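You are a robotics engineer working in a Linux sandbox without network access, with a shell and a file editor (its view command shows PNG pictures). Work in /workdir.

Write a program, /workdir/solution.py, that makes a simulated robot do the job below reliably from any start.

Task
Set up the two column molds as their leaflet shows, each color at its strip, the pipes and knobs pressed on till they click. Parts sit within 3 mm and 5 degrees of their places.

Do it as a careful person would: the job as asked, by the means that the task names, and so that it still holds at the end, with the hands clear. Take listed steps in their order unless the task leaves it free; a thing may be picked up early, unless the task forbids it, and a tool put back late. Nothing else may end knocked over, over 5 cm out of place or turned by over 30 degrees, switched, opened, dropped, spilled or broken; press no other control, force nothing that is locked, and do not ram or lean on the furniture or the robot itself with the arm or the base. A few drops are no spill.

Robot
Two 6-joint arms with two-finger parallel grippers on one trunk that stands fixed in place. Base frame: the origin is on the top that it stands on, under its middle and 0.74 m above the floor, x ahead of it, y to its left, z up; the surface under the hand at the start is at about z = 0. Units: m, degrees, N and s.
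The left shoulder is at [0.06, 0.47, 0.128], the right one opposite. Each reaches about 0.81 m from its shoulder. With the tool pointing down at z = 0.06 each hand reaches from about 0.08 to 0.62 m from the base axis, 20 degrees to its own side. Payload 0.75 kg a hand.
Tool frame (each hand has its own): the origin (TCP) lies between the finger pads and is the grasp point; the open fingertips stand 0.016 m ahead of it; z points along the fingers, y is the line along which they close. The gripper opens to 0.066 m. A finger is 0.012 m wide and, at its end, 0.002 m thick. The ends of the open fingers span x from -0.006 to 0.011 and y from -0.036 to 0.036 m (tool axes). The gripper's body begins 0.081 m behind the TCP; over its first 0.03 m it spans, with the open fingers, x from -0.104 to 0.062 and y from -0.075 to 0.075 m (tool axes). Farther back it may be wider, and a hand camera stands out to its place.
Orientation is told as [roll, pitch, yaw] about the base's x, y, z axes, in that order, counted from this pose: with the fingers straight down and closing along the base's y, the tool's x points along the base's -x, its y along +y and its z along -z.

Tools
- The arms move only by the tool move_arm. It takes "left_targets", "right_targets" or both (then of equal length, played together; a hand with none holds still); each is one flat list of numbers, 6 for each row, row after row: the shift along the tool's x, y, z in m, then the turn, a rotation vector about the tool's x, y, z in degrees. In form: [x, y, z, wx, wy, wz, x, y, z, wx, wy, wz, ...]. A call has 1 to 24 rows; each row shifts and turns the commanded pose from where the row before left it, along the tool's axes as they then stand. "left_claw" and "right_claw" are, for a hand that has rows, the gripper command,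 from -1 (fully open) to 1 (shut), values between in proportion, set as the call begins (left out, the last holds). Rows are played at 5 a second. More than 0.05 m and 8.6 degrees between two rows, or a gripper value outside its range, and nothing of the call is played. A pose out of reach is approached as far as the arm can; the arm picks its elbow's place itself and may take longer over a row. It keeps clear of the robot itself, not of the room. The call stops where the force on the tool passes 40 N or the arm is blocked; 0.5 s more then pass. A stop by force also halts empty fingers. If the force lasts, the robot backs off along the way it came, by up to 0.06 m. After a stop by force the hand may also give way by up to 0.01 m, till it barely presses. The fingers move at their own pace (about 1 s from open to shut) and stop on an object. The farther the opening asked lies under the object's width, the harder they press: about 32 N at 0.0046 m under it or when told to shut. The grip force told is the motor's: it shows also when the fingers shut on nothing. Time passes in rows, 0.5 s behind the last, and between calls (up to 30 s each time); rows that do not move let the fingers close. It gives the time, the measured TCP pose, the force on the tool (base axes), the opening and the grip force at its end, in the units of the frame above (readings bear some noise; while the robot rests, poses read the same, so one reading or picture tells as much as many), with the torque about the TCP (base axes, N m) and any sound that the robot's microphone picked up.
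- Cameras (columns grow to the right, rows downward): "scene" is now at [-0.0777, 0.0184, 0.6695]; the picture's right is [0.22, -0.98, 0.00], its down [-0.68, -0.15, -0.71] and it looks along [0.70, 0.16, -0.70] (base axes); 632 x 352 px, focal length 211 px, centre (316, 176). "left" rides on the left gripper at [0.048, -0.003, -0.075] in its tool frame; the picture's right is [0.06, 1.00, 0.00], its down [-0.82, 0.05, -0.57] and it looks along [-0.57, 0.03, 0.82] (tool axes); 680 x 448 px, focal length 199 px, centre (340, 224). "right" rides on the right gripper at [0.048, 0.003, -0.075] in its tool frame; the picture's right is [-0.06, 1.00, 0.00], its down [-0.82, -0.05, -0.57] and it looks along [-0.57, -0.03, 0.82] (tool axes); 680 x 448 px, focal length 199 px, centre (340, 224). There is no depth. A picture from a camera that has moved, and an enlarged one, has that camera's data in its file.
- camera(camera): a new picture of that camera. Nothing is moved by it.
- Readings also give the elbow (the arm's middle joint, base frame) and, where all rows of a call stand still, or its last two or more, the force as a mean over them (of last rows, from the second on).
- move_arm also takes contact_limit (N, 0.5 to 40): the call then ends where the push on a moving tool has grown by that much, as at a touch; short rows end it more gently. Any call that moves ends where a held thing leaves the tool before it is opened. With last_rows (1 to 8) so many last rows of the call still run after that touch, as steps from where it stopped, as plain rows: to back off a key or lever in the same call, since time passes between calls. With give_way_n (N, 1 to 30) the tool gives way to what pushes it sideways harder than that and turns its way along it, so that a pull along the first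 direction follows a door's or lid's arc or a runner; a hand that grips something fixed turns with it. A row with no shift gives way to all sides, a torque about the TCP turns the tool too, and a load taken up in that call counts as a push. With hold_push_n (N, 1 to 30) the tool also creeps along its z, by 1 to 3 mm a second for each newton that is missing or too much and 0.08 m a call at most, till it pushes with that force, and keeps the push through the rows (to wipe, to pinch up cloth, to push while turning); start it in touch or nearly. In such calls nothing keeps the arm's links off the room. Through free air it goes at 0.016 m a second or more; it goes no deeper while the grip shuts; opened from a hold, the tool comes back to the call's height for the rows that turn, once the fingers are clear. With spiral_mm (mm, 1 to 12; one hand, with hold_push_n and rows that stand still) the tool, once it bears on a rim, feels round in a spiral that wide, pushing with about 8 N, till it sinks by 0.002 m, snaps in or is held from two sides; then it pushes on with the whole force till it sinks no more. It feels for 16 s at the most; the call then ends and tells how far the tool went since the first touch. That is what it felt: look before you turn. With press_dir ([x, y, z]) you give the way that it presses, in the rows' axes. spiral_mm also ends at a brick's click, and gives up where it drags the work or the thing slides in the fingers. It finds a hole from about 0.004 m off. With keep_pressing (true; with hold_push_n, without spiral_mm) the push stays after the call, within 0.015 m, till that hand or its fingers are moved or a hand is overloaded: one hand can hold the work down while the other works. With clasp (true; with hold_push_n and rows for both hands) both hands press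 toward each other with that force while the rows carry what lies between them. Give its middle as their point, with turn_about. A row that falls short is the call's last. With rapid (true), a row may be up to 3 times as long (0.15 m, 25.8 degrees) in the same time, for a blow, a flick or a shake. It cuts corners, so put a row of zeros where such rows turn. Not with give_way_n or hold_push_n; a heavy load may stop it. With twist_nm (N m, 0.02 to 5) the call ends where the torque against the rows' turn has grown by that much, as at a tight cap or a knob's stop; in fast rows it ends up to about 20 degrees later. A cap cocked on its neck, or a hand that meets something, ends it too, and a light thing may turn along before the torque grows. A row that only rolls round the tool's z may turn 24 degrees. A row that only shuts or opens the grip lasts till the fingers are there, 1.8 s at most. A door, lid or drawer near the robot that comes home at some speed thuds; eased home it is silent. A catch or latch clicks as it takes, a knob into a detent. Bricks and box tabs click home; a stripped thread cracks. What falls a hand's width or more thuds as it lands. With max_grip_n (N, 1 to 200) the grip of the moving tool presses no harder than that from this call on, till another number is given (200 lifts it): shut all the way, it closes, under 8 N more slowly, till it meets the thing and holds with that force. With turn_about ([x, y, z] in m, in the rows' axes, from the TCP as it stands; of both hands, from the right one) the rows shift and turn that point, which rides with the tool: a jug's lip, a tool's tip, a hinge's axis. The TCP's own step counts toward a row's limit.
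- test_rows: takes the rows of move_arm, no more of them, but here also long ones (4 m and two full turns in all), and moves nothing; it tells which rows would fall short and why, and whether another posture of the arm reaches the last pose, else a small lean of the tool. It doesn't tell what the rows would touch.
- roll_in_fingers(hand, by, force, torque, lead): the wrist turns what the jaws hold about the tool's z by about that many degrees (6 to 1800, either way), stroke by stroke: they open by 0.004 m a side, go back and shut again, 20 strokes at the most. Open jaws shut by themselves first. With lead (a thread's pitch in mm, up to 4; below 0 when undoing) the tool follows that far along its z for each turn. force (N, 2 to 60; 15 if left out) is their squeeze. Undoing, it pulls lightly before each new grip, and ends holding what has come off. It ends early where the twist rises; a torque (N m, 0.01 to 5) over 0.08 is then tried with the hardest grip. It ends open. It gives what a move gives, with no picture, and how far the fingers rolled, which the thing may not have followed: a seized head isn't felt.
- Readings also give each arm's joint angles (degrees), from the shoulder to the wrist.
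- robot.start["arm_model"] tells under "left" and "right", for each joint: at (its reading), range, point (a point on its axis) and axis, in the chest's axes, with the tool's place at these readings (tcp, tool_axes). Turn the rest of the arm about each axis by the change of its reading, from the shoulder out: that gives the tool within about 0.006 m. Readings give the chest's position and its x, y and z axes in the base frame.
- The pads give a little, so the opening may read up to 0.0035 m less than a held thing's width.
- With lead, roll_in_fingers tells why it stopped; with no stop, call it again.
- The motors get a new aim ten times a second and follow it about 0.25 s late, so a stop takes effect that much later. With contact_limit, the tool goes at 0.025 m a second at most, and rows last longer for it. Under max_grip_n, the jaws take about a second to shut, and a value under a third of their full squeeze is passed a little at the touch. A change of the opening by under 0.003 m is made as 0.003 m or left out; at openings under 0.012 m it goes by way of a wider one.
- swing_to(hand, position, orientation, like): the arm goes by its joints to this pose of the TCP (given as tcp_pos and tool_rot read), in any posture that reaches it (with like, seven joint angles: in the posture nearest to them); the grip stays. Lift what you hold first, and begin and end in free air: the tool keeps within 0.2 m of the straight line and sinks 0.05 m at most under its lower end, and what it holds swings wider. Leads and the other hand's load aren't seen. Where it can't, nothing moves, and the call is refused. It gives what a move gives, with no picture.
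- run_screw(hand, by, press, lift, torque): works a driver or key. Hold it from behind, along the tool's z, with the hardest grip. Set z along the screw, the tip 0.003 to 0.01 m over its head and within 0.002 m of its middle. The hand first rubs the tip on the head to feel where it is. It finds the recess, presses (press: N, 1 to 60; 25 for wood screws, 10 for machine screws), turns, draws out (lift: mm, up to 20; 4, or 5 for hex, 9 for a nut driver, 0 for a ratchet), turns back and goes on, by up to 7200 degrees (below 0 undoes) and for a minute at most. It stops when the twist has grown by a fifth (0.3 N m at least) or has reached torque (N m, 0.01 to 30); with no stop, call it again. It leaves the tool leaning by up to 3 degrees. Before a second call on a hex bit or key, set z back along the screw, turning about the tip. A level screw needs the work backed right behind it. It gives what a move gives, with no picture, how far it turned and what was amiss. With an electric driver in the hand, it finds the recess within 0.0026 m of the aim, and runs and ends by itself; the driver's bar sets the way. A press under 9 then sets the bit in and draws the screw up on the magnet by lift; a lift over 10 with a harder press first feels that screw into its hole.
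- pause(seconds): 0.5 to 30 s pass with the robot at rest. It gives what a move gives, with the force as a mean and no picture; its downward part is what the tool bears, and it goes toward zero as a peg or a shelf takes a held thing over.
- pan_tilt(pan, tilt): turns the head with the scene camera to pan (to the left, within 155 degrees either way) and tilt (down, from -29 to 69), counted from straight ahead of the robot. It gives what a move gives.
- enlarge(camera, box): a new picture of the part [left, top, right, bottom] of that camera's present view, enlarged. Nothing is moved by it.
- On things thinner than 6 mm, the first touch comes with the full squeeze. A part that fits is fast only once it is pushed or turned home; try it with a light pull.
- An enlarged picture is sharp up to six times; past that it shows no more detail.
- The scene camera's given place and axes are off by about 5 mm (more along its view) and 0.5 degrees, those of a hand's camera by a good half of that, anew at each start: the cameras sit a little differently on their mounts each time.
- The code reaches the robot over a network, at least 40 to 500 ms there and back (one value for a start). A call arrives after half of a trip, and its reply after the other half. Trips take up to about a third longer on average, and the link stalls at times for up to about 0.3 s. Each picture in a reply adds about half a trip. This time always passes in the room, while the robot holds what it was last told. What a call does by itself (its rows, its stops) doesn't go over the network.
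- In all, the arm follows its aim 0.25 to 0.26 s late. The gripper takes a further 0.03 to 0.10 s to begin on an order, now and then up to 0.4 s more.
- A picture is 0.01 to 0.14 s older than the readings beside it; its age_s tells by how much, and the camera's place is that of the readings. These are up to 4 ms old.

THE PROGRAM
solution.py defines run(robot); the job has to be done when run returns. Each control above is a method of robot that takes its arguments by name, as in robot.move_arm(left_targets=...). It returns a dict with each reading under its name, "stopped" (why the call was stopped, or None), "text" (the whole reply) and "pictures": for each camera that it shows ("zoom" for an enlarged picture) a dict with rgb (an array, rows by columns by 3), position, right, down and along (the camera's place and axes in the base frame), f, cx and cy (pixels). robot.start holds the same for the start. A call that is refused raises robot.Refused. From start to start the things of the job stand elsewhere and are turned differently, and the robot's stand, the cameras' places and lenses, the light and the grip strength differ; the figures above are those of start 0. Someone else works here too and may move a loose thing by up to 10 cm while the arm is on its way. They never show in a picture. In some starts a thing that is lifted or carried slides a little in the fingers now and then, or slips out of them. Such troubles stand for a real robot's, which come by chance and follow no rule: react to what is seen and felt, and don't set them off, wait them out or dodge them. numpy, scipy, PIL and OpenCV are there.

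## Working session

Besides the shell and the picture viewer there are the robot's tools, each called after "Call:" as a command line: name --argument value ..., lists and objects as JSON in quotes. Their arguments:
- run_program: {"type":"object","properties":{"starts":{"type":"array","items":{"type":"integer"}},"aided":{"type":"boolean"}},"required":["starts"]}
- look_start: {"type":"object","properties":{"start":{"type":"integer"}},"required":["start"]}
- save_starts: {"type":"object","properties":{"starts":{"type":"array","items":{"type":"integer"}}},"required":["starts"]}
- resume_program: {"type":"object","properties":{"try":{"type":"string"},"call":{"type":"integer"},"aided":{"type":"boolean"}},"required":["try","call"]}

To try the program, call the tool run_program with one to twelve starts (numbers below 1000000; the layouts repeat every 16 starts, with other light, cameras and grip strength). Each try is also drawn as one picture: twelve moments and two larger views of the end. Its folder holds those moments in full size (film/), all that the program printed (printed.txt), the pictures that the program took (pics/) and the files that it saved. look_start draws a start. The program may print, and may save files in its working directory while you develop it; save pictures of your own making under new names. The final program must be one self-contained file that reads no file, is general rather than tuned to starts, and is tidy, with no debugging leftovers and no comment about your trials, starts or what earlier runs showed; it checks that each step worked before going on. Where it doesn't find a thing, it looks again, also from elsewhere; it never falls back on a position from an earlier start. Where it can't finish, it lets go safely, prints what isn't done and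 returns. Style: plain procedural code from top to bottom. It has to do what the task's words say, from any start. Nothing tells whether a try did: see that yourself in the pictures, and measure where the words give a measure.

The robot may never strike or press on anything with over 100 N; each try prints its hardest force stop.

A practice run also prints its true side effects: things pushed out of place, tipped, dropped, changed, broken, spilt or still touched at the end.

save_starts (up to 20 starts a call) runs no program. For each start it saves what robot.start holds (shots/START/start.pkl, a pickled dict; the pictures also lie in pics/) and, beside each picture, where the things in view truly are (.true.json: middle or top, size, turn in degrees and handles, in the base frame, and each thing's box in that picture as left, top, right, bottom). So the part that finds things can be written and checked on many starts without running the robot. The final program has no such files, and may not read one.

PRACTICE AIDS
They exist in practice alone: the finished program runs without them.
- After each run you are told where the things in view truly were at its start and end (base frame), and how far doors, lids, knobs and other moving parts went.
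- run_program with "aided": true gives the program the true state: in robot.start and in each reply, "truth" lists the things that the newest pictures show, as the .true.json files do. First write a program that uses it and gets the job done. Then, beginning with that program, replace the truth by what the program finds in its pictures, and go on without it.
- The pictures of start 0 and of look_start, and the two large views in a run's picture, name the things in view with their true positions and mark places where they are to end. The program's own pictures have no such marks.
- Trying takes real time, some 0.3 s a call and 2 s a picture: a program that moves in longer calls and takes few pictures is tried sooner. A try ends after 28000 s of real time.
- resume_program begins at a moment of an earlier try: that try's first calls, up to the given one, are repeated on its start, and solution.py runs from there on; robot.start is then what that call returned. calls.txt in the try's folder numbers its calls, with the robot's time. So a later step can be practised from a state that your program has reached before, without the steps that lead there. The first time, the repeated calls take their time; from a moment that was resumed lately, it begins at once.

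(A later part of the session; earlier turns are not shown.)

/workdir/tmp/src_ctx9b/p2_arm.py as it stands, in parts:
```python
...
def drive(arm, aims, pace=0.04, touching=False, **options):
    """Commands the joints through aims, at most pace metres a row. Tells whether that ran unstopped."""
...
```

```bash
cd /workdir; ls runs/040_start147; grep -n "====" runs/040_start147/log.txt; awk '/==== STEP.*pipe pink/{f=1} f' runs/040_start147/log.txt | head -150 | cut -c1-220
```

```text
calls.txt
cp_cup_blue.pkl
cp_cup_pink.pkl
cp_in_cupblue.pkl
cp_in_cuppink.pkl
cp_in_pipeblue.pkl
cp_in_pipepink.pkl
cp_pipe_blue.pkl
cp_pipe_pink.pkl
cp_screen_blue.pkl
drive.jsonl
film
film.png
log.txt
pics
printed.txt
solution.py
v
3:2 ==== STEP (cup blue) clock 6.30 real 2
71:49 ==== STEP (in cupblue) clock 72.90 real 92
86:61 ==== STEP (cup pink) clock 84.80 real 105
126:95 ==== STEP (in cuppink) clock 140.20 real 147
141:106 ==== STEP (pipe blue) clock 150.70 real 157
161:126 ==== STEP (in pipeblue) clock 178.80 real 179
183:143 ==== STEP (pipe pink) clock 197.60 real 199
205:163 ==== STEP (in pipepink) clock 227.10 real 225
243:192 ==== STEP (screen blue) clock 260.20 real 265
143 ==== STEP (pipe pink) clock 197.60 real 199
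144   travel 2 [-0.496 0.128 -0.248] [-0.1 0.3 -1.2]
147 follow [0.000 -0.000 -0.000 0.000 -0.000 -0.000] 0.98
148 in place? cup 0.99 174 [-0.37 0.82 0.08]
149 in place? cup 0.94 180 [0.093 0.550 0.089]
149 lost screen blue 0.063 0.625
150 search screen blue [0.475 0.065 0.071] 0.031 0.628 0.97 10.37
150 plan pipe pink left 52.50 1.42 True
152   travel 1 [0.046 -0.048 -0.232] [0.67 -0.44 -0.58]
153 look pipe [-0.0 -0.1 1.1] [-0.3 -1.5 -1.0] 0.99 196
154   glide [0.044 -0.211 0.146] [0.9 -0.1 -0.2]
155 look pipe [0.15 -0.12 0.68] [0.370 0.495 0.348] 0.97 162
155   steer [-0.36 -0.89 0.83] [1.6 -0.1] 5.92
156   steer [-0.038 -0.244 0.301] [0.3 -1.1] 2.89
157   glide [0.168 0.134 0.080] [0.12 -0.62 0.23]
158 look pipe [0.3 -0.2 1.2] [0.23 0.23 0.67] 0.94 170
158   steer [0.0 -0.4 1.3] [0.8 -1.1] 4.14
159   steer [0.29 0.02 0.87] [1.1 -0.6] 0.133
160 gripped 0.048 [0.73 0.30 -0.46] [-0.2 0.9 -0.1]
161   glide [0.130 -0.124 -0.107] [0.0 0.3 2.0]
162 in hand pipe [-0.06 0.83 -0.30] [0.9 0.5 1.1] (0.699 0.696) 168 0.048
163   travel 2 [0.108 0.034 -0.159] [-1.2 1.2 0.7]
163 ==== STEP (in pipepink) clock 227.10 real 225
164 sight [-0.090 0.192 -0.011] [-0.369 0.472 0.069] ((stand 128 0.93) (pipe 99 0.83) (cup 88 0.80) (cup 40 0.82))
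164 in hand pipe [-0.069 -0.104 -0.345] [0.208 0.476 -0.448] (0.77 0.695) 164 0.048
165   glide [1.6 -0.1 -0.3] [-0.4 1.1 -14.1]
166 sight [-0.022 0.008 -0.034] [-0.025 0.160 -0.004] ((stand 123 0.95) (pipe 97 0.87) (cup 92 0.73) (cup 37 0.81))
166 in hand pipe [0.033 -0.461 0.171] [-0.47 -0.22 -0.72] (0.77 0.685) 168 0.048
166   steer [-0.1 -2.3 -0.2] [2.3 -0.3] 23.27
167   steer [0.0 -2.7 -0.2] [3.0 0.5] 22.93
168   steer [0.3 -3.3 -0.4] [3.5 0.9] 23.05
169   steer [0.5 -3.7 -0.5] [4.0 1.3] 23.03
170   steer [0.6 -4.0 -0.6] [4.4 1.6] 22.90
171   steer [0.7 -4.4 -0.7] [4.5 1.8] 22.72
172   steer [0.8 -4.5 -0.7] [4.6 1.8] 22.70
173 STOPPED stopped in row 1 (left hand): the force on the tool passed its limit at 40 N (the readings are from after the stop); the commanded pose is now the measured one
173   steer [0.7 -4.7 -0.7] [5.0 1.7] 23.30
174   steer [1.1 -5.0 -0.6] [4.9 1.5] 22.57
175   steer [1.3 -5.3 -0.7] [5.1 1.6] 22.42
176   steer [1.4 -5.4 -0.4] [5.4 1.8] 22.27
177   steer [1.9 -5.5 0.1] [6.1 1.6] 21.79
178 STOPPED stopped in row 5 (left hand): the force on the tool passed its limit at 40 N (the readings are from after the stop); the commanded pose is now the measured one
179 HEARD heard: snap
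179 no entry pipe 0 [-8.5 -3.7 5.5] [-1.6 4.7 21.5]
180   glide [0.19 0.84 -0.07] [-2.6 -0.6 -3.2]
181 sight [0.157 0.010 0.108] [0.217 -0.242 -0.029] ((stand 123 0.91) (pipe 98 0.84) (cup 87 0.667) (cup 40 0.78))
181 in hand pipe [-0.1 -5.8 -0.4] [-12.1 0.7 1.4] (0.638 0.71) 168 0.048
182   glide [-0.010 -0.190 0.056] [-1.1 -1.4 5.1]
183 sight [-0.140 0.067 0.014] [-0.085 0.102 -0.236] ((stand 142 0.89) (pipe 101 0.84) (cup 96 0.698) (cup 36 0.75))
183 in hand pipe [0.1 -2.0 0.8] [-10.6 -1.3 3.0] (0.699 0.81) 155 0.048
183   steer [0.2 2.7 0.3] [-5.4 -0.8] -6.76
184   steer [-0.5 1.7 0.3] [-0.9 -1.0] 4.61
185   steer [-0.3 1.4 0.1] [-0.508 -0.430] 5.68
187 in hand pipe [-0.0 -1.2 -0.1] [-2.8 0.0 -0.0] (0.81 0.91) 148 0.048
187 dip pipe [1.4 -1.5 -0.2] [-1.1 1.1 -11.2] [1.4 -0.5 1.7]
187 entry pipe 1
188 lowered [-1.1 1.2 -0.1] [3.7 -0.6 6.1]
191   glide [0.139 0.137 -0.170] [-1.6 1.2 -1.5]
192 sight [0.011 -0.081 0.009] [-0.156 -0.185 0.475] ((stand 215 0.92) (pipe 94 0.97) (pipe 193 0.92) (cup 138 0.91) (cup 59 0.92))
192 placed pipe pink [-0.38 0.82 -0.05] 0.004 0.92
192 ==== STEP (screen blue) clock 260.20 real 265
194   travel 2 [-0.4 -1.0 0.7] [-10.0 -13.4 -4.9]
197 follow [0.000 -0.000 -0.001 0.000 -0.000 0.000] 0.97
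198 in place? cup 0.97 174 [-0.34 0.83 0.07]
199 in place? cup 0.96 180 [0.110 0.472 0.087]
199 plan screen blue left -15.00 0.396 True
201   travel 1 [-1.5 0.4 1.1] [-8.6 1.1 3.6]
202 look screen [0.018 -0.047 -0.046] [-1.3 -0.2 0.8] 0.98 100
203   glide [-0.4 1.3 0.9] [-4.9 1.0 -11.5]
204 look screen [0.039 -0.060 0.065] [0.494 -0.132 0.159] 0.93 96
204   steer [-1.6 0.0 0.9] [-5.5 1.7] 17.39
205   steer [-2.5 -1.2 1.0] [-1.5 1.0] -4.19
206   steer [-3.2 -1.7 0.4] [-2.4 1.6] 11.03
207   steer [-3.6 -2.2 0.1] [-2.7 1.4] -1.04
208   steer [-3.9 -2.7 -0.0] [-4.4 4.0] 17.06
209   steer [-4.7 -3.6 -0.2] [-4.3 3.3] 1.12
210   steer [-5.2 -4.1 -0.5] [-6.1 5.4] 28.83
211   steer [-6.0 -5.0 -0.4] [-5.1 4.5] 3.50
212   steer [-6.2 -5.1 -0.3] [-5.1 4.3] 8.18
213   steer [-6.1 -5.5 -0.9] [-4.4 4.2] -19.23
214   steer [-6.1 -5.5 -0.4] [-4.2 4.5] -7.40
215   steer [-6.1 -5.5 -0.7] [-4.0 4.6] -6.16
216   glide [-4.2 -3.5 0.4] [-8.7 8.3 -20.7]
217 look screen [0.005 -0.005 0.016] [0.357 0.013 0.370] 0.94 88
217   steer [-6.0 -5.2 0.5] [-9.2 9.3] 25.31
218   steer [-7.0 -6.9 -0.7] [-4.8 5.8] -12.19
219   steer [-7.9 -7.9 -0.9] [-1.7 2.9] -13.12
220   steer [-8.0 -8.0 -0.9] [-1.4 2.7] -10.95
221   steer [-8.1 -8.1 -0.9] [-2.0 1.4] -10.38
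222   steer [-8.1 -8.2 -0.6] [-1.5 1.4] -4.98
223   steer [-8.3 -8.3 -0.5] [-1.0 0.9] -0.410
224   steer [-8.3 -8.2 -0.5] [-1.4 0.7] -3.64
225   steer [-8.1 -8.3 -0.5] [-0.9 1.6] 0.144
226   steer [-8.2 -8.4 -0.4] [-1.3 0.3] -3.98
227   steer [-8.2 -8.4 -0.6] [-0.9 0.6] -2.18
228   steer [-8.1 -8.3 -0.6] [-1.6 0.8] 0.057
229 gripped 0.006 [0.0 -11.6 0.6] [-24.6 -0.4 4.2]
230 in hand screen [0.163 0.330 -0.042] [0.8 -0.3 2.3] (1.02 0.96) 76 0.006
230 TROUBLE it can't be set down as it is held
231 STOPPED stopped in row 22 (left hand): the arm was blocked; the commanded pose is now the measured one
231   travel 2 [-2.0 -2.1 2.7] [-120.2 -6.9 -51.4]
231 TROUBLE the arm was stopped on its way
232   travel 2 [3.2 4.2 8.7] [-172.8 8.0 -28.3]
232 TROUBLE the arm was stopped on its way
233   travel 2 [3.7 3.4 8.6] [-179.2 8.6 -20.7]
233 TROUBLE the arm was stopped on its way
234   travel 2 [3.7 3.2 8.6] [-179.5 8.6 -19.7]
234 TROUBLE the arm was stopped on its way
235   travel 2 [3.7 3.3 8.5] [-179.7 8.6 -20.1]
235 TROUBLE the arm was stopped on its way
236   travel 2 [3.6 4.5 8.5] [-177.7 8.6 -27.7]
236 TROUBLE the arm was stopped on its way
237   travel 2 [3.5 4.8 8.6] [-177.2 8.6 -29.6]
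237 TROUBLE the arm was stopped on its way
238   travel 2 [3.6 4.9 8.6] [-177.2 8.5 -30.1]
238 TROUBLE the arm was stopped on its way
239   travel 2 [3.7 4.7 8.8] [-179.5 9.0 -26.8]
239 TROUBLE the arm was stopped on its way
240   travel 2 [3.6 5.1 8.8] [-179.9 8.9 -28.0]
240 TROUBLE the arm was stopped on its way
241   travel 2 [3.6 5.1 8.8] [-179.9 8.9 -28.1]
241 TROUBLE the arm was stopped on its way
242   travel 2 [3.6 5.4 8.8] [-181.5 9.0 -27.9]
242 TROUBLE the arm was stopped on its way
243   travel 2 [3.6 5.4 8.8] [-181.6 9.0 -27.8]
243 TROUBLE the arm was stopped on its way
243 TROUBLE a pose is out of reach
245 STOPPED stopped in row 11 (left hand): the arm was blocked; the commanded pose is now the measured one
245   glide [-0.5 -4.7 1.1] [-4.1 2.9 -190.9]
245 TROUBLE the hand met something
246   travel 1 [2.9 -0.5 8.3] [-167.5 7.9 -13.3]
246 TROUBLE the arm was stopped on its way
246 END clock 339.50 real 323
```

```bash
cd /workdir; cat runs/040_start147/printed.txt | head -30; sed -n 160,195p runs/040_start147/calls.txt | cut -c1-250; ls runs/040_start147/v | sed -n '1,200p' | awk -F_ '$1>=150 && $1<=200' | tr '\n' ' '; cat dev/show.py; cat dev/tail.py
```

```text
Trouble: it can't be set down as it is held
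Trouble: the arm was stopped on its way
Trouble: the arm was stopped on its way
Trouble: the arm was stopped on its way
Trouble: the arm was stopped on its way
Trouble: the arm was stopped on its way
Trouble: the arm was stopped on its way
Trouble: the arm was stopped on its way
Trouble: the arm was stopped on its way
Trouble: the arm was stopped on its way
Trouble: the arm was stopped on its way
Trouble: the arm was stopped on its way
Trouble: the arm was stopped on its way
Trouble: the arm was stopped on its way
Trouble: a pose is out of reach
Trouble: the hand met something
Trouble: the arm was stopped on its way
Not done: blue screen, pink screen, bar, blue knob, pink knob
160 217.5 s move_arm
161 219.9 s move_arm
162 220.0 s enlarge
163 227.1 s move_arm
164 227.2 s enlarge
165 228.7 s move_arm
166 228.8 s enlarge
167 230.0 s move_arm
168 230.8 s move_arm
169 231.7 s move_arm
170 232.6 s move_arm
171 233.4 s move_arm
172 234.2 s move_arm
173 235.2 s move_arm
174 236.8 s move_arm
175 237.7 s move_arm
176 238.5 s move_arm
177 239.3 s move_arm
178 240.9 s move_arm
179 244.3 s move_arm
180 246.5 s move_arm
181 246.6 s enlarge
182 248.5 s move_arm
183 248.6 s enlarge
184 250.4 s move_arm
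185 251.4 s move_arm
186 253.6 s move_arm
187 253.7 s enlarge
188 255.5 s move_arm
189 256.7 s move_arm
190 257.7 s move_arm
191 260.2 s move_arm
192 260.3 s enlarge
193 266.5 s move_arm
194 268.5 s move_arm
195 268.6 s camera
0150_overview.pkl 0150_search.pkl 0153_look.pkl 0155_look.pkl 0158_look.pkl 0162_hand.pkl 0164_hand.pkl 0164_sight.pkl 0166_hand.pkl 0166_sight.pkl 0181_hand.pkl 0181_sight.pkl 0183_hand.pkl 0183_sight.pkl 0187_hand.pkl 0192_sight.pkl 0198_place.pkl 0199_overview.pkl 0199_place.pkl # show.py run cols scale call [call ...]  -> tmp/m.png ; suffix r = raw
from tools import *
def lv(s,f):
    d=pickle.load(open(f,'rb'));R=s.Record
    v=s.new_view(dict(rgb=cv2.imdecode(d['jpg'],1),f=d['f'],cx=d['centre'][0],cy=d['centre'][1]),d['T'])
    bodies=[R(**b) for b in d['bodies']];s.world.parts=[R(**b) for b in d['parts']];s.world.stand=R(**d['stand']);vars(s.world).setdefault('seats',{'pink':0.046,'blue':-0.046})
    v.riders=[(R(**b),T) for b,T in d['riders']]
    if d['tag']=='hand': v.riders=v.riders[:1]
    return v,bodies,[R(**b) for b in d['others']],d
if __name__=='__main__':
    s=load();run=glob.glob(f'/workdir/runs/{sys.argv[1]}*')[0];ims=[]
    for c in sys.argv[4:]:
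        fs=sorted(glob.glob(f"{run}/v/{int(c.rstrip('rc')):04d}_*.pkl"));im=None
        for f in fs:
            v,b,o,d=lv(s,f)
            if im is not None: v.rgb=im[:,:,::-1]
            im=draw(s,v,[] if c.endswith('r') else b,o)
        if im is not None: cv2.putText(im,c,(4,16),0,0.6,(0,255,255),1);ims.append(im)
    mont(ims,int(sys.argv[2]),'/workdir/tmp/m.png',float(sys.argv[3]))


# ======== development only
import pickle as _pk, os as _os, time as _time, traceback as _tb, copy as _copy
_D = Record(n=0, calls=0, t0=_time.time(), clock=0, log=open('log.txt', 'a') if __name__ != 'sol' else None)
def _fmt(a):
    if isinstance(a, (float, np.floating)): return '%.2f' % a if abs(a) >= 0.7 or a == 0 else '%.3f' % a
    if isinstance(a, np.ndarray): return '[' + ' '.join(('%.1f' if np.abs(a).max() > 0.9 else '%.2f' if np.abs(a).max() > 0.6 else '%.3f') % x for x in a.ravel()) + ']'
    if isinstance(a, (list, tuple)): return '(' + ' '.join(map(_fmt, a)) + ')'
    return str(a)
def note(*a):
    _D.log.write('%d ' % _D.calls + ' '.join(map(_fmt, a)) + '\n'); _D.log.flush()
def heard(reply):
    _D.clock = reply.get('clock')
    if reply['stopped']: note('STOPPED', reply['stopped'])
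    for l in reply['text'].split('\n'):
        if any(w in l.lower() for w in ('click', 'thud', 'sound', 'heard', 'crack')): note('HEARD', l[:200])
def trace(arm, before, aimed, aim, touching, stopped):
    import json, sys
    with open('drive.jsonl', 'a') as f:
        f.write(json.dumps(dict(call=_D.calls, by=sys._getframe(2).f_code.co_name, side=arm.side, touching=bool(touching), stopped=bool(stopped), opening=arm.opening,
            held=arm.held and arm.held.kind, force=list(arm.force), clock=_D.clock,
            **{k: [round(float(x), 3) for x in v / DEG] for k, v in dict(before=before, aimed=aimed, aim=aim, q=arm.q, sag=arm.sag, play=arm.play).items()})) + '\n')
def keep(tag, v, bodies, others=()):
    _os.makedirs('v', exist_ok=True)
    B = lambda b: {k: x for k, x in vars(b).items() if k != 'views'}
    d = dict(tag=tag, jpg=cv2.imencode('.png', v.rgb)[1], T=v.T, f=v.f, centre=v.centre, riders=[(B(b), T) for b, T in v.riders], bodies=[B(b) for b in bodies],
             others=[B(b) for b in others], parts=[B(b) for b in world.parts], stand=B(world.stand), truth=getattr(_D, 'truth', None),
             arms={k: dict(q=a.q, lens=a.lens, in_hand=getattr(a, 'in_hand', None), tool=tool_pose(a)) for k, a in world.arms.items()})
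    _pk.dump(d, open('v/%04d_%s.pkl' % (_D.calls, tag), 'wb'))
class _Robot:
    def __init__(s, r): s.r = r; s.start = r.start; s.Refused = r.Refused
    def __getattr__(s, k):
        f = getattr(s.r, k)
        def g(*a, **kw):
            _D.calls += 1; r = f(*a, **kw)
            if r.get('truth'): _D.truth = r['truth']
            return r
        return g
def checkpoint(*a):
    note('==== STEP', a, 'clock', _D.clock, 'real', int(_time.time() - _D.t0))
    d = {k: v for k, v in vars(world).items() if k != 'robot'}
    d['cameras'] = {k: Record(f=v.f, centre=v.centre, size=v.size) for k, v in d['cameras'].items()}
    _pk.dump((d, _D.calls, a), open('cp_%s_%s.pkl' % a, 'wb'))
_run = run
def run(robot):
    global begin, STEPS
    robot = _Robot(robot)
    if RESUME:
        d, _D.calls, a = _pk.load(open(RESUME, 'rb'))
        if 'experiment' in globals():
            vars(world).update(d, robot=robot)
            try: experiment(robot)
            except Exception as e: note('EXC', _tb.format_exc()[-900:]); print('EXC', repr(e))
            return
        STEPS = STEPS[STEPS.index(a):]
        def begin(robot): vars(world).update(d, robot=robot)
    STEPS = STEPS[:NSTEPS]
    try: _run(robot)
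    except Exception as e:
        note('EXC', _tb.format_exc()[-900:]); print('EXC', repr(e))
    note('END clock', _D.clock, 'real', int(_time.time() - _D.t0))
```

View /workdir/runs/040_start147/film.png

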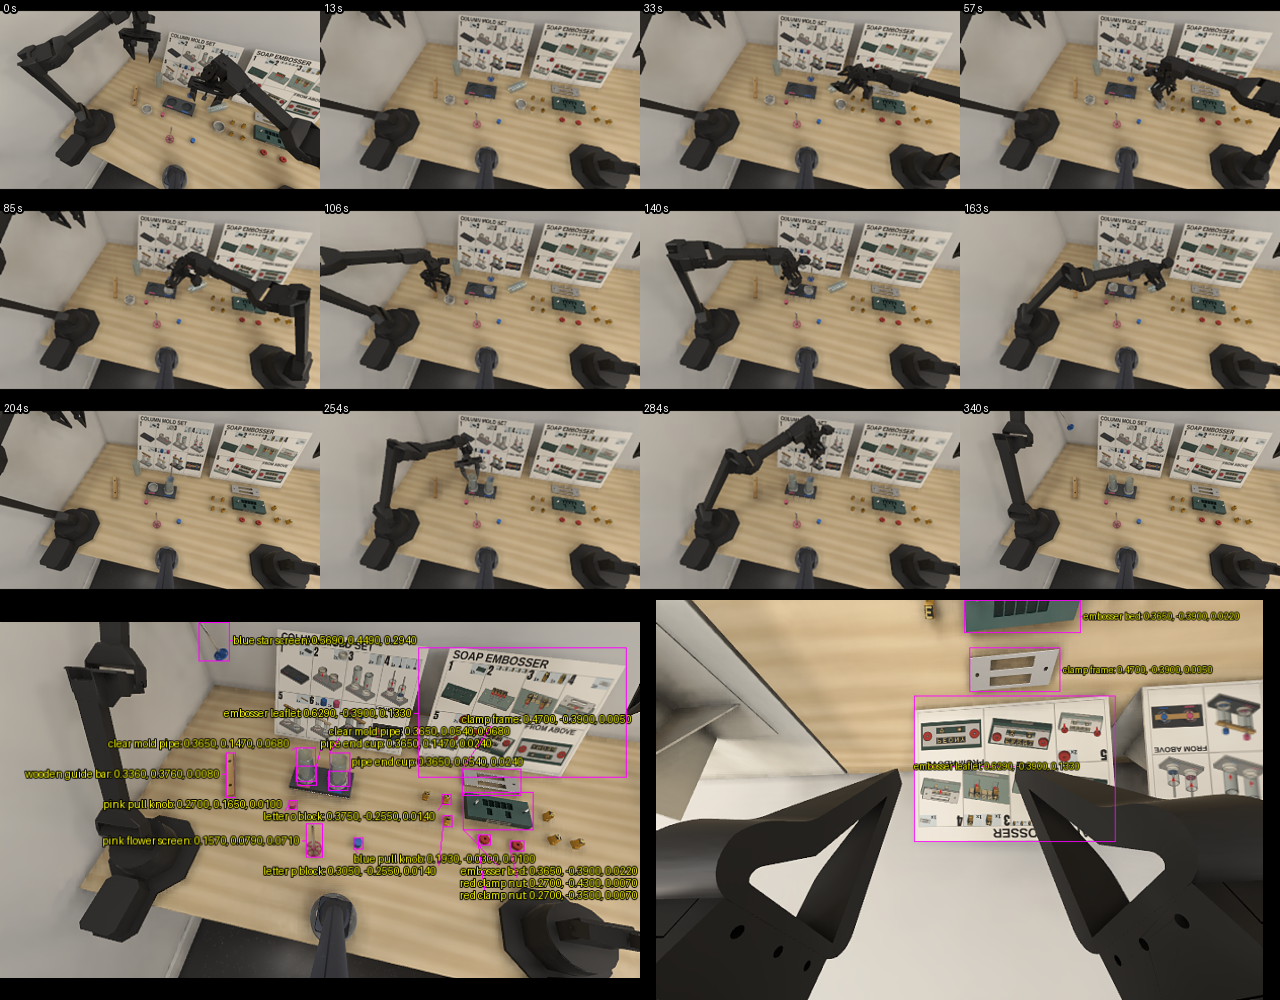

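```bash
cd /workdir/dev; python3 show.py 040_start147 2 1.0 162 164 166 166r 181 183; python3 - <<'E'
import json
for l in open('/workdir/runs/040_start147/drive.jsonl'):
    d=json.loads(l)
    if 163<=d['call']<=206: print(d['call'],d['by'],d['stopped'],'aim',d['aim'],'q',d['q'],'F',d['force'],'sag',[round(x,2) for x in d['sag']])
E
```

```text
163 travel False aim [30.815, 34.984, 72.783, 38.858, 99.156, 50.612] q [30.79, 35.38, 72.745, 38.64, 99.239, 50.517] F [1.1, 0.6, 1.2] sag [-0.2, 0.35, -0.42, -0.07, -0.04, 0.03]
165 glide False aim [30.571, 36.153, 74.108, 38.164, 97.293, 48.288] q [30.467, 35.166, 73.905, 39.525, 98.367, 48.642] F [0.6, 1.5, 20.5] sag [-0.2, 0.35, -0.35, -0.1, -0.02, 0.01]
167 steer False aim [30.681, 36.821, 73.363, 39.12, 97.444, 47.881] q [30.479, 35.432, 73.735, 39.802, 98.595, 48.708] F [-7.8, 9.8, 20.7] sag [-0.04, 0.35, -0.23, -0.1, -0.29, -0.06]
168 steer False aim [30.454, 37.374, 73.393, 39.05, 97.405, 47.694] q [30.339, 35.66, 73.677, 40.311, 98.835, 48.801] F [-7.9, 9.8, 24.4] sag [-0.03, 0.65, -0.03, -0.4, -0.59, -0.24]
169 steer False aim [30.417, 37.919, 73.336, 39.387, 97.575, 47.486] q [30.261, 35.817, 73.659, 40.652, 98.991, 48.812] F [-8.8, 10.8, 26.7] sag [0.08, 0.95, -0.03, -0.4, -0.59, -0.44]
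170 steer False aim [30.338, 38.4, 73.319, 39.352, 97.437, 47.25] q [30.2, 35.949, 73.662, 40.921, 99.109, 48.824] F [-11.0, 12.2, 29.4] sag [0.08, 1.25, -0.03, -0.7, -0.89, -0.64]
171 steer False aim [30.05, 38.852, 73.322, 39.532, 97.505, 47.043] q [30.096, 36.191, 73.523, 41.242, 99.314, 48.919] F [-12.2, 11.6, 31.2] sag [0.08, 1.55, -0.03, -0.7, -0.89, -0.83]
172 steer False aim [30.191, 39.393, 73.183, 39.434, 97.446, 46.861] q [30.093, 36.226, 73.504, 41.28, 99.365, 48.921] F [-13.8, 13.6, 34.6] sag [0.09, 1.85, -0.03, -1.0, -1.19, -1.06]
173 steer True aim [30.187, 39.791, 73.165, 39.099, 97.224, 46.645] q [30.081, 36.198, 73.496, 41.353, 99.477, 49.023] F [-2.5, 0.7, 1.7] sag [0.09, 2.15, -0.03, -1.3, -1.41, -1.28]
174 steer False aim [29.96, 39.82, 73.156, 39.151, 97.276, 46.681] q [29.902, 36.489, 73.428, 41.654, 99.737, 48.699] F [-8.0, 6.1, 22.9] sag [0.09, 2.15, -0.03, -1.3, -1.41, -1.28]
175 steer False aim [30.242, 40.354, 73.09, 39.349, 97.456, 46.382] q [29.814, 36.638, 73.392, 41.879, 99.885, 48.621] F [-5.9, 8.1, 25.5] sag [0.14, 2.45, -0.03, -1.3, -1.41, -1.42]
176 steer False aim [30.218, 40.822, 73.053, 39.257, 97.317, 46.177] q [29.824, 36.846, 73.19, 41.968, 100.16, 48.446] F [-7.9, 8.0, 27.8] sag [0.17, 2.75, -0.03, -1.6, -1.71, -1.58]
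177 steer False aim [29.997, 41.36, 73.049, 38.941, 97.549, 45.975] q [29.798, 36.968, 73.236, 42.026, 100.397, 47.824] F [-9.5, 9.0, 31.0] sag [0.17, 3.05, 0.17, -1.9, -1.71, -1.7]
178 lower_shoulder True aim [29.971, 44.122, 73.106, 40.101, 98.479, 46.162] q [29.588, 37.648, 73.184, 43.285, 101.315, 47.655] F [-2.0, 2.3, 3.2] sag [0.17, 3.35, 0.17, -2.2, -2.01, -1.66]
179 lower_shoulder False aim [29.761, 45.235, 73.06, 41.363, 99.4, 45.993] q [28.95, 40.37, 73.474, 44.794, 101.504, 47.592] F [-1.6, 4.7, 21.5] sag [0.17, 3.35, 0.17, -2.2, -2.01, -1.66]
180 glide False aim [31.149, 36.181, 72.247, 36.704, 97.402, 48.917] q [30.648, 35.128, 72.396, 38.539, 99.35, 50.24] F [2.6, -1.8, -2.7] sag [0.17, 3.35, 0.17, -2.2, -2.01, -1.66]
182 glide False aim [29.592, 41.941, 71.74, 41.11, 100.161, 46.42] q [29.353, 38.941, 72.209, 42.659, 101.865, 47.791] F [-4.6, 3.7, 2.2] sag [0.22, 3.41, 0.29, -2.14, -1.99, -1.64]
184 steer False aim [30.032, 38.443, 72.642, 41.455, 100.649, 47.272] q [29.621, 37.479, 72.388, 42.87, 102.288, 48.724] F [6.0, -2.7, -1.8] sag [0.28, 3.3, 0.27, -2.11, -1.95, -1.48]
185 steer False aim [29.665, 39.627, 71.876, 41.758, 100.709, 47.54] q [29.562, 37.424, 72.437, 43.189, 102.316, 48.723] F [-2.0, 0.6, -1.3] sag [0.27, 3.36, 0.24, -2.04, -1.91, -1.54]
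186 lower_shoulder False aim [29.829, 42.333, 72.342, 41.473, 100.533, 47.219] q [29.731, 39.197, 72.743, 43.165, 102.024, 48.607] F [1.4, -0.5, 1.7] sag [0.27, 3.36, 0.21, -2.0, -1.87, -1.5]
188 lower_shoulder False aim [29.999, 43.72, 72.653, 41.444, 100.244, 47.103] q [29.386, 40.139, 72.982, 43.61, 101.863, 47.605] F [3.7, -0.6, 6.1] sag [0.27, 3.36, 0.21, -2.0, -1.87, -1.5]
189 release False aim [29.654, 42.286, 72.892, 41.892, 100.084, 46.101] q [29.374, 40.136, 72.989, 43.645, 101.876, 47.604] F [2.0, 0.7, 0.9] sag [0.27, 3.36, 0.21, -2.0, -1.87, -1.5]
190 set_grip False aim [29.654, 42.286, 72.892, 41.892, 100.084, 46.101] q [29.378, 40.134, 73.015, 43.66, 101.836, 47.598] F [3.6, -1.6, 0.9] sag [0.27, 3.36, 0.21, -2.0, -1.87, -1.5]
191 glide False aim [29.713, 36.814, 67.91, 44.15, 105.86, 53.234] q [29.442, 36.171, 67.774, 45.86, 107.62, 54.824] F [0.2, 0.3, -2.9] sag [0.27, 3.36, 0.21, -2.0, -1.87, -1.5]
194 travel False aim [0.097, -13.283, 85.277, -2.242, 88.156, -1.787] q [-2.601, -11.969, 80.856, 0.583, 92.367, -3.101] F [4.2, -0.6, 3.1] sag [0.27, 3.33, 0.34, -2.06, -1.88, -1.57]
200 set_grip False aim [0.097, -13.283, 85.277, -2.242, 88.156, -1.787] q [-2.625, -11.994, 80.904, 0.532, 92.469, -3.164] F [1.6, -0.5, 0.7] sag [0.47, 3.13, 0.54, -2.18, -1.88, -1.37]
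201 travel False aim [47.602, 42.738, 38.715, -6.876, 82.987, -5.971] q [46.812, 43.153, 32.712, -5.379, 88.279, -6.064] F [-2.7, 3.5, 0.1] sag [0.47, 3.13, 0.54, -2.18, -1.88, -1.37]
203 glide False aim [47.793, 37.437, 48.98, -6.382, 75.238, -5.285] q [47.201, 38.601, 44.342, -5.465, 79.851, -5.293] F [8.3, -8.9, 2.0] sag [0.51, 2.93, 0.74, -1.99, -2.08, -1.07]
205 steer False aim [47.961, 42.485, 45.714, -6.723, 78.514, -4.934] q [47.371, 41.396, 42.899, -5.269, 82.063, -5.182] F [-6.0, 6.7, -2.1] sag [0.5, 2.73, 0.94, -1.7, -2.28, -0.78]
206 steer False aim [47.697, 40.053, 44.348, -6.59, 79.71, -4.604] q [47.441, 41.372, 40.109, -5.534, 84.231, -4.584] F [3.9, -3.5, 0.3] sag [0.49, 2.43, 1.24, -1.7, -2.58, -0.52]
```

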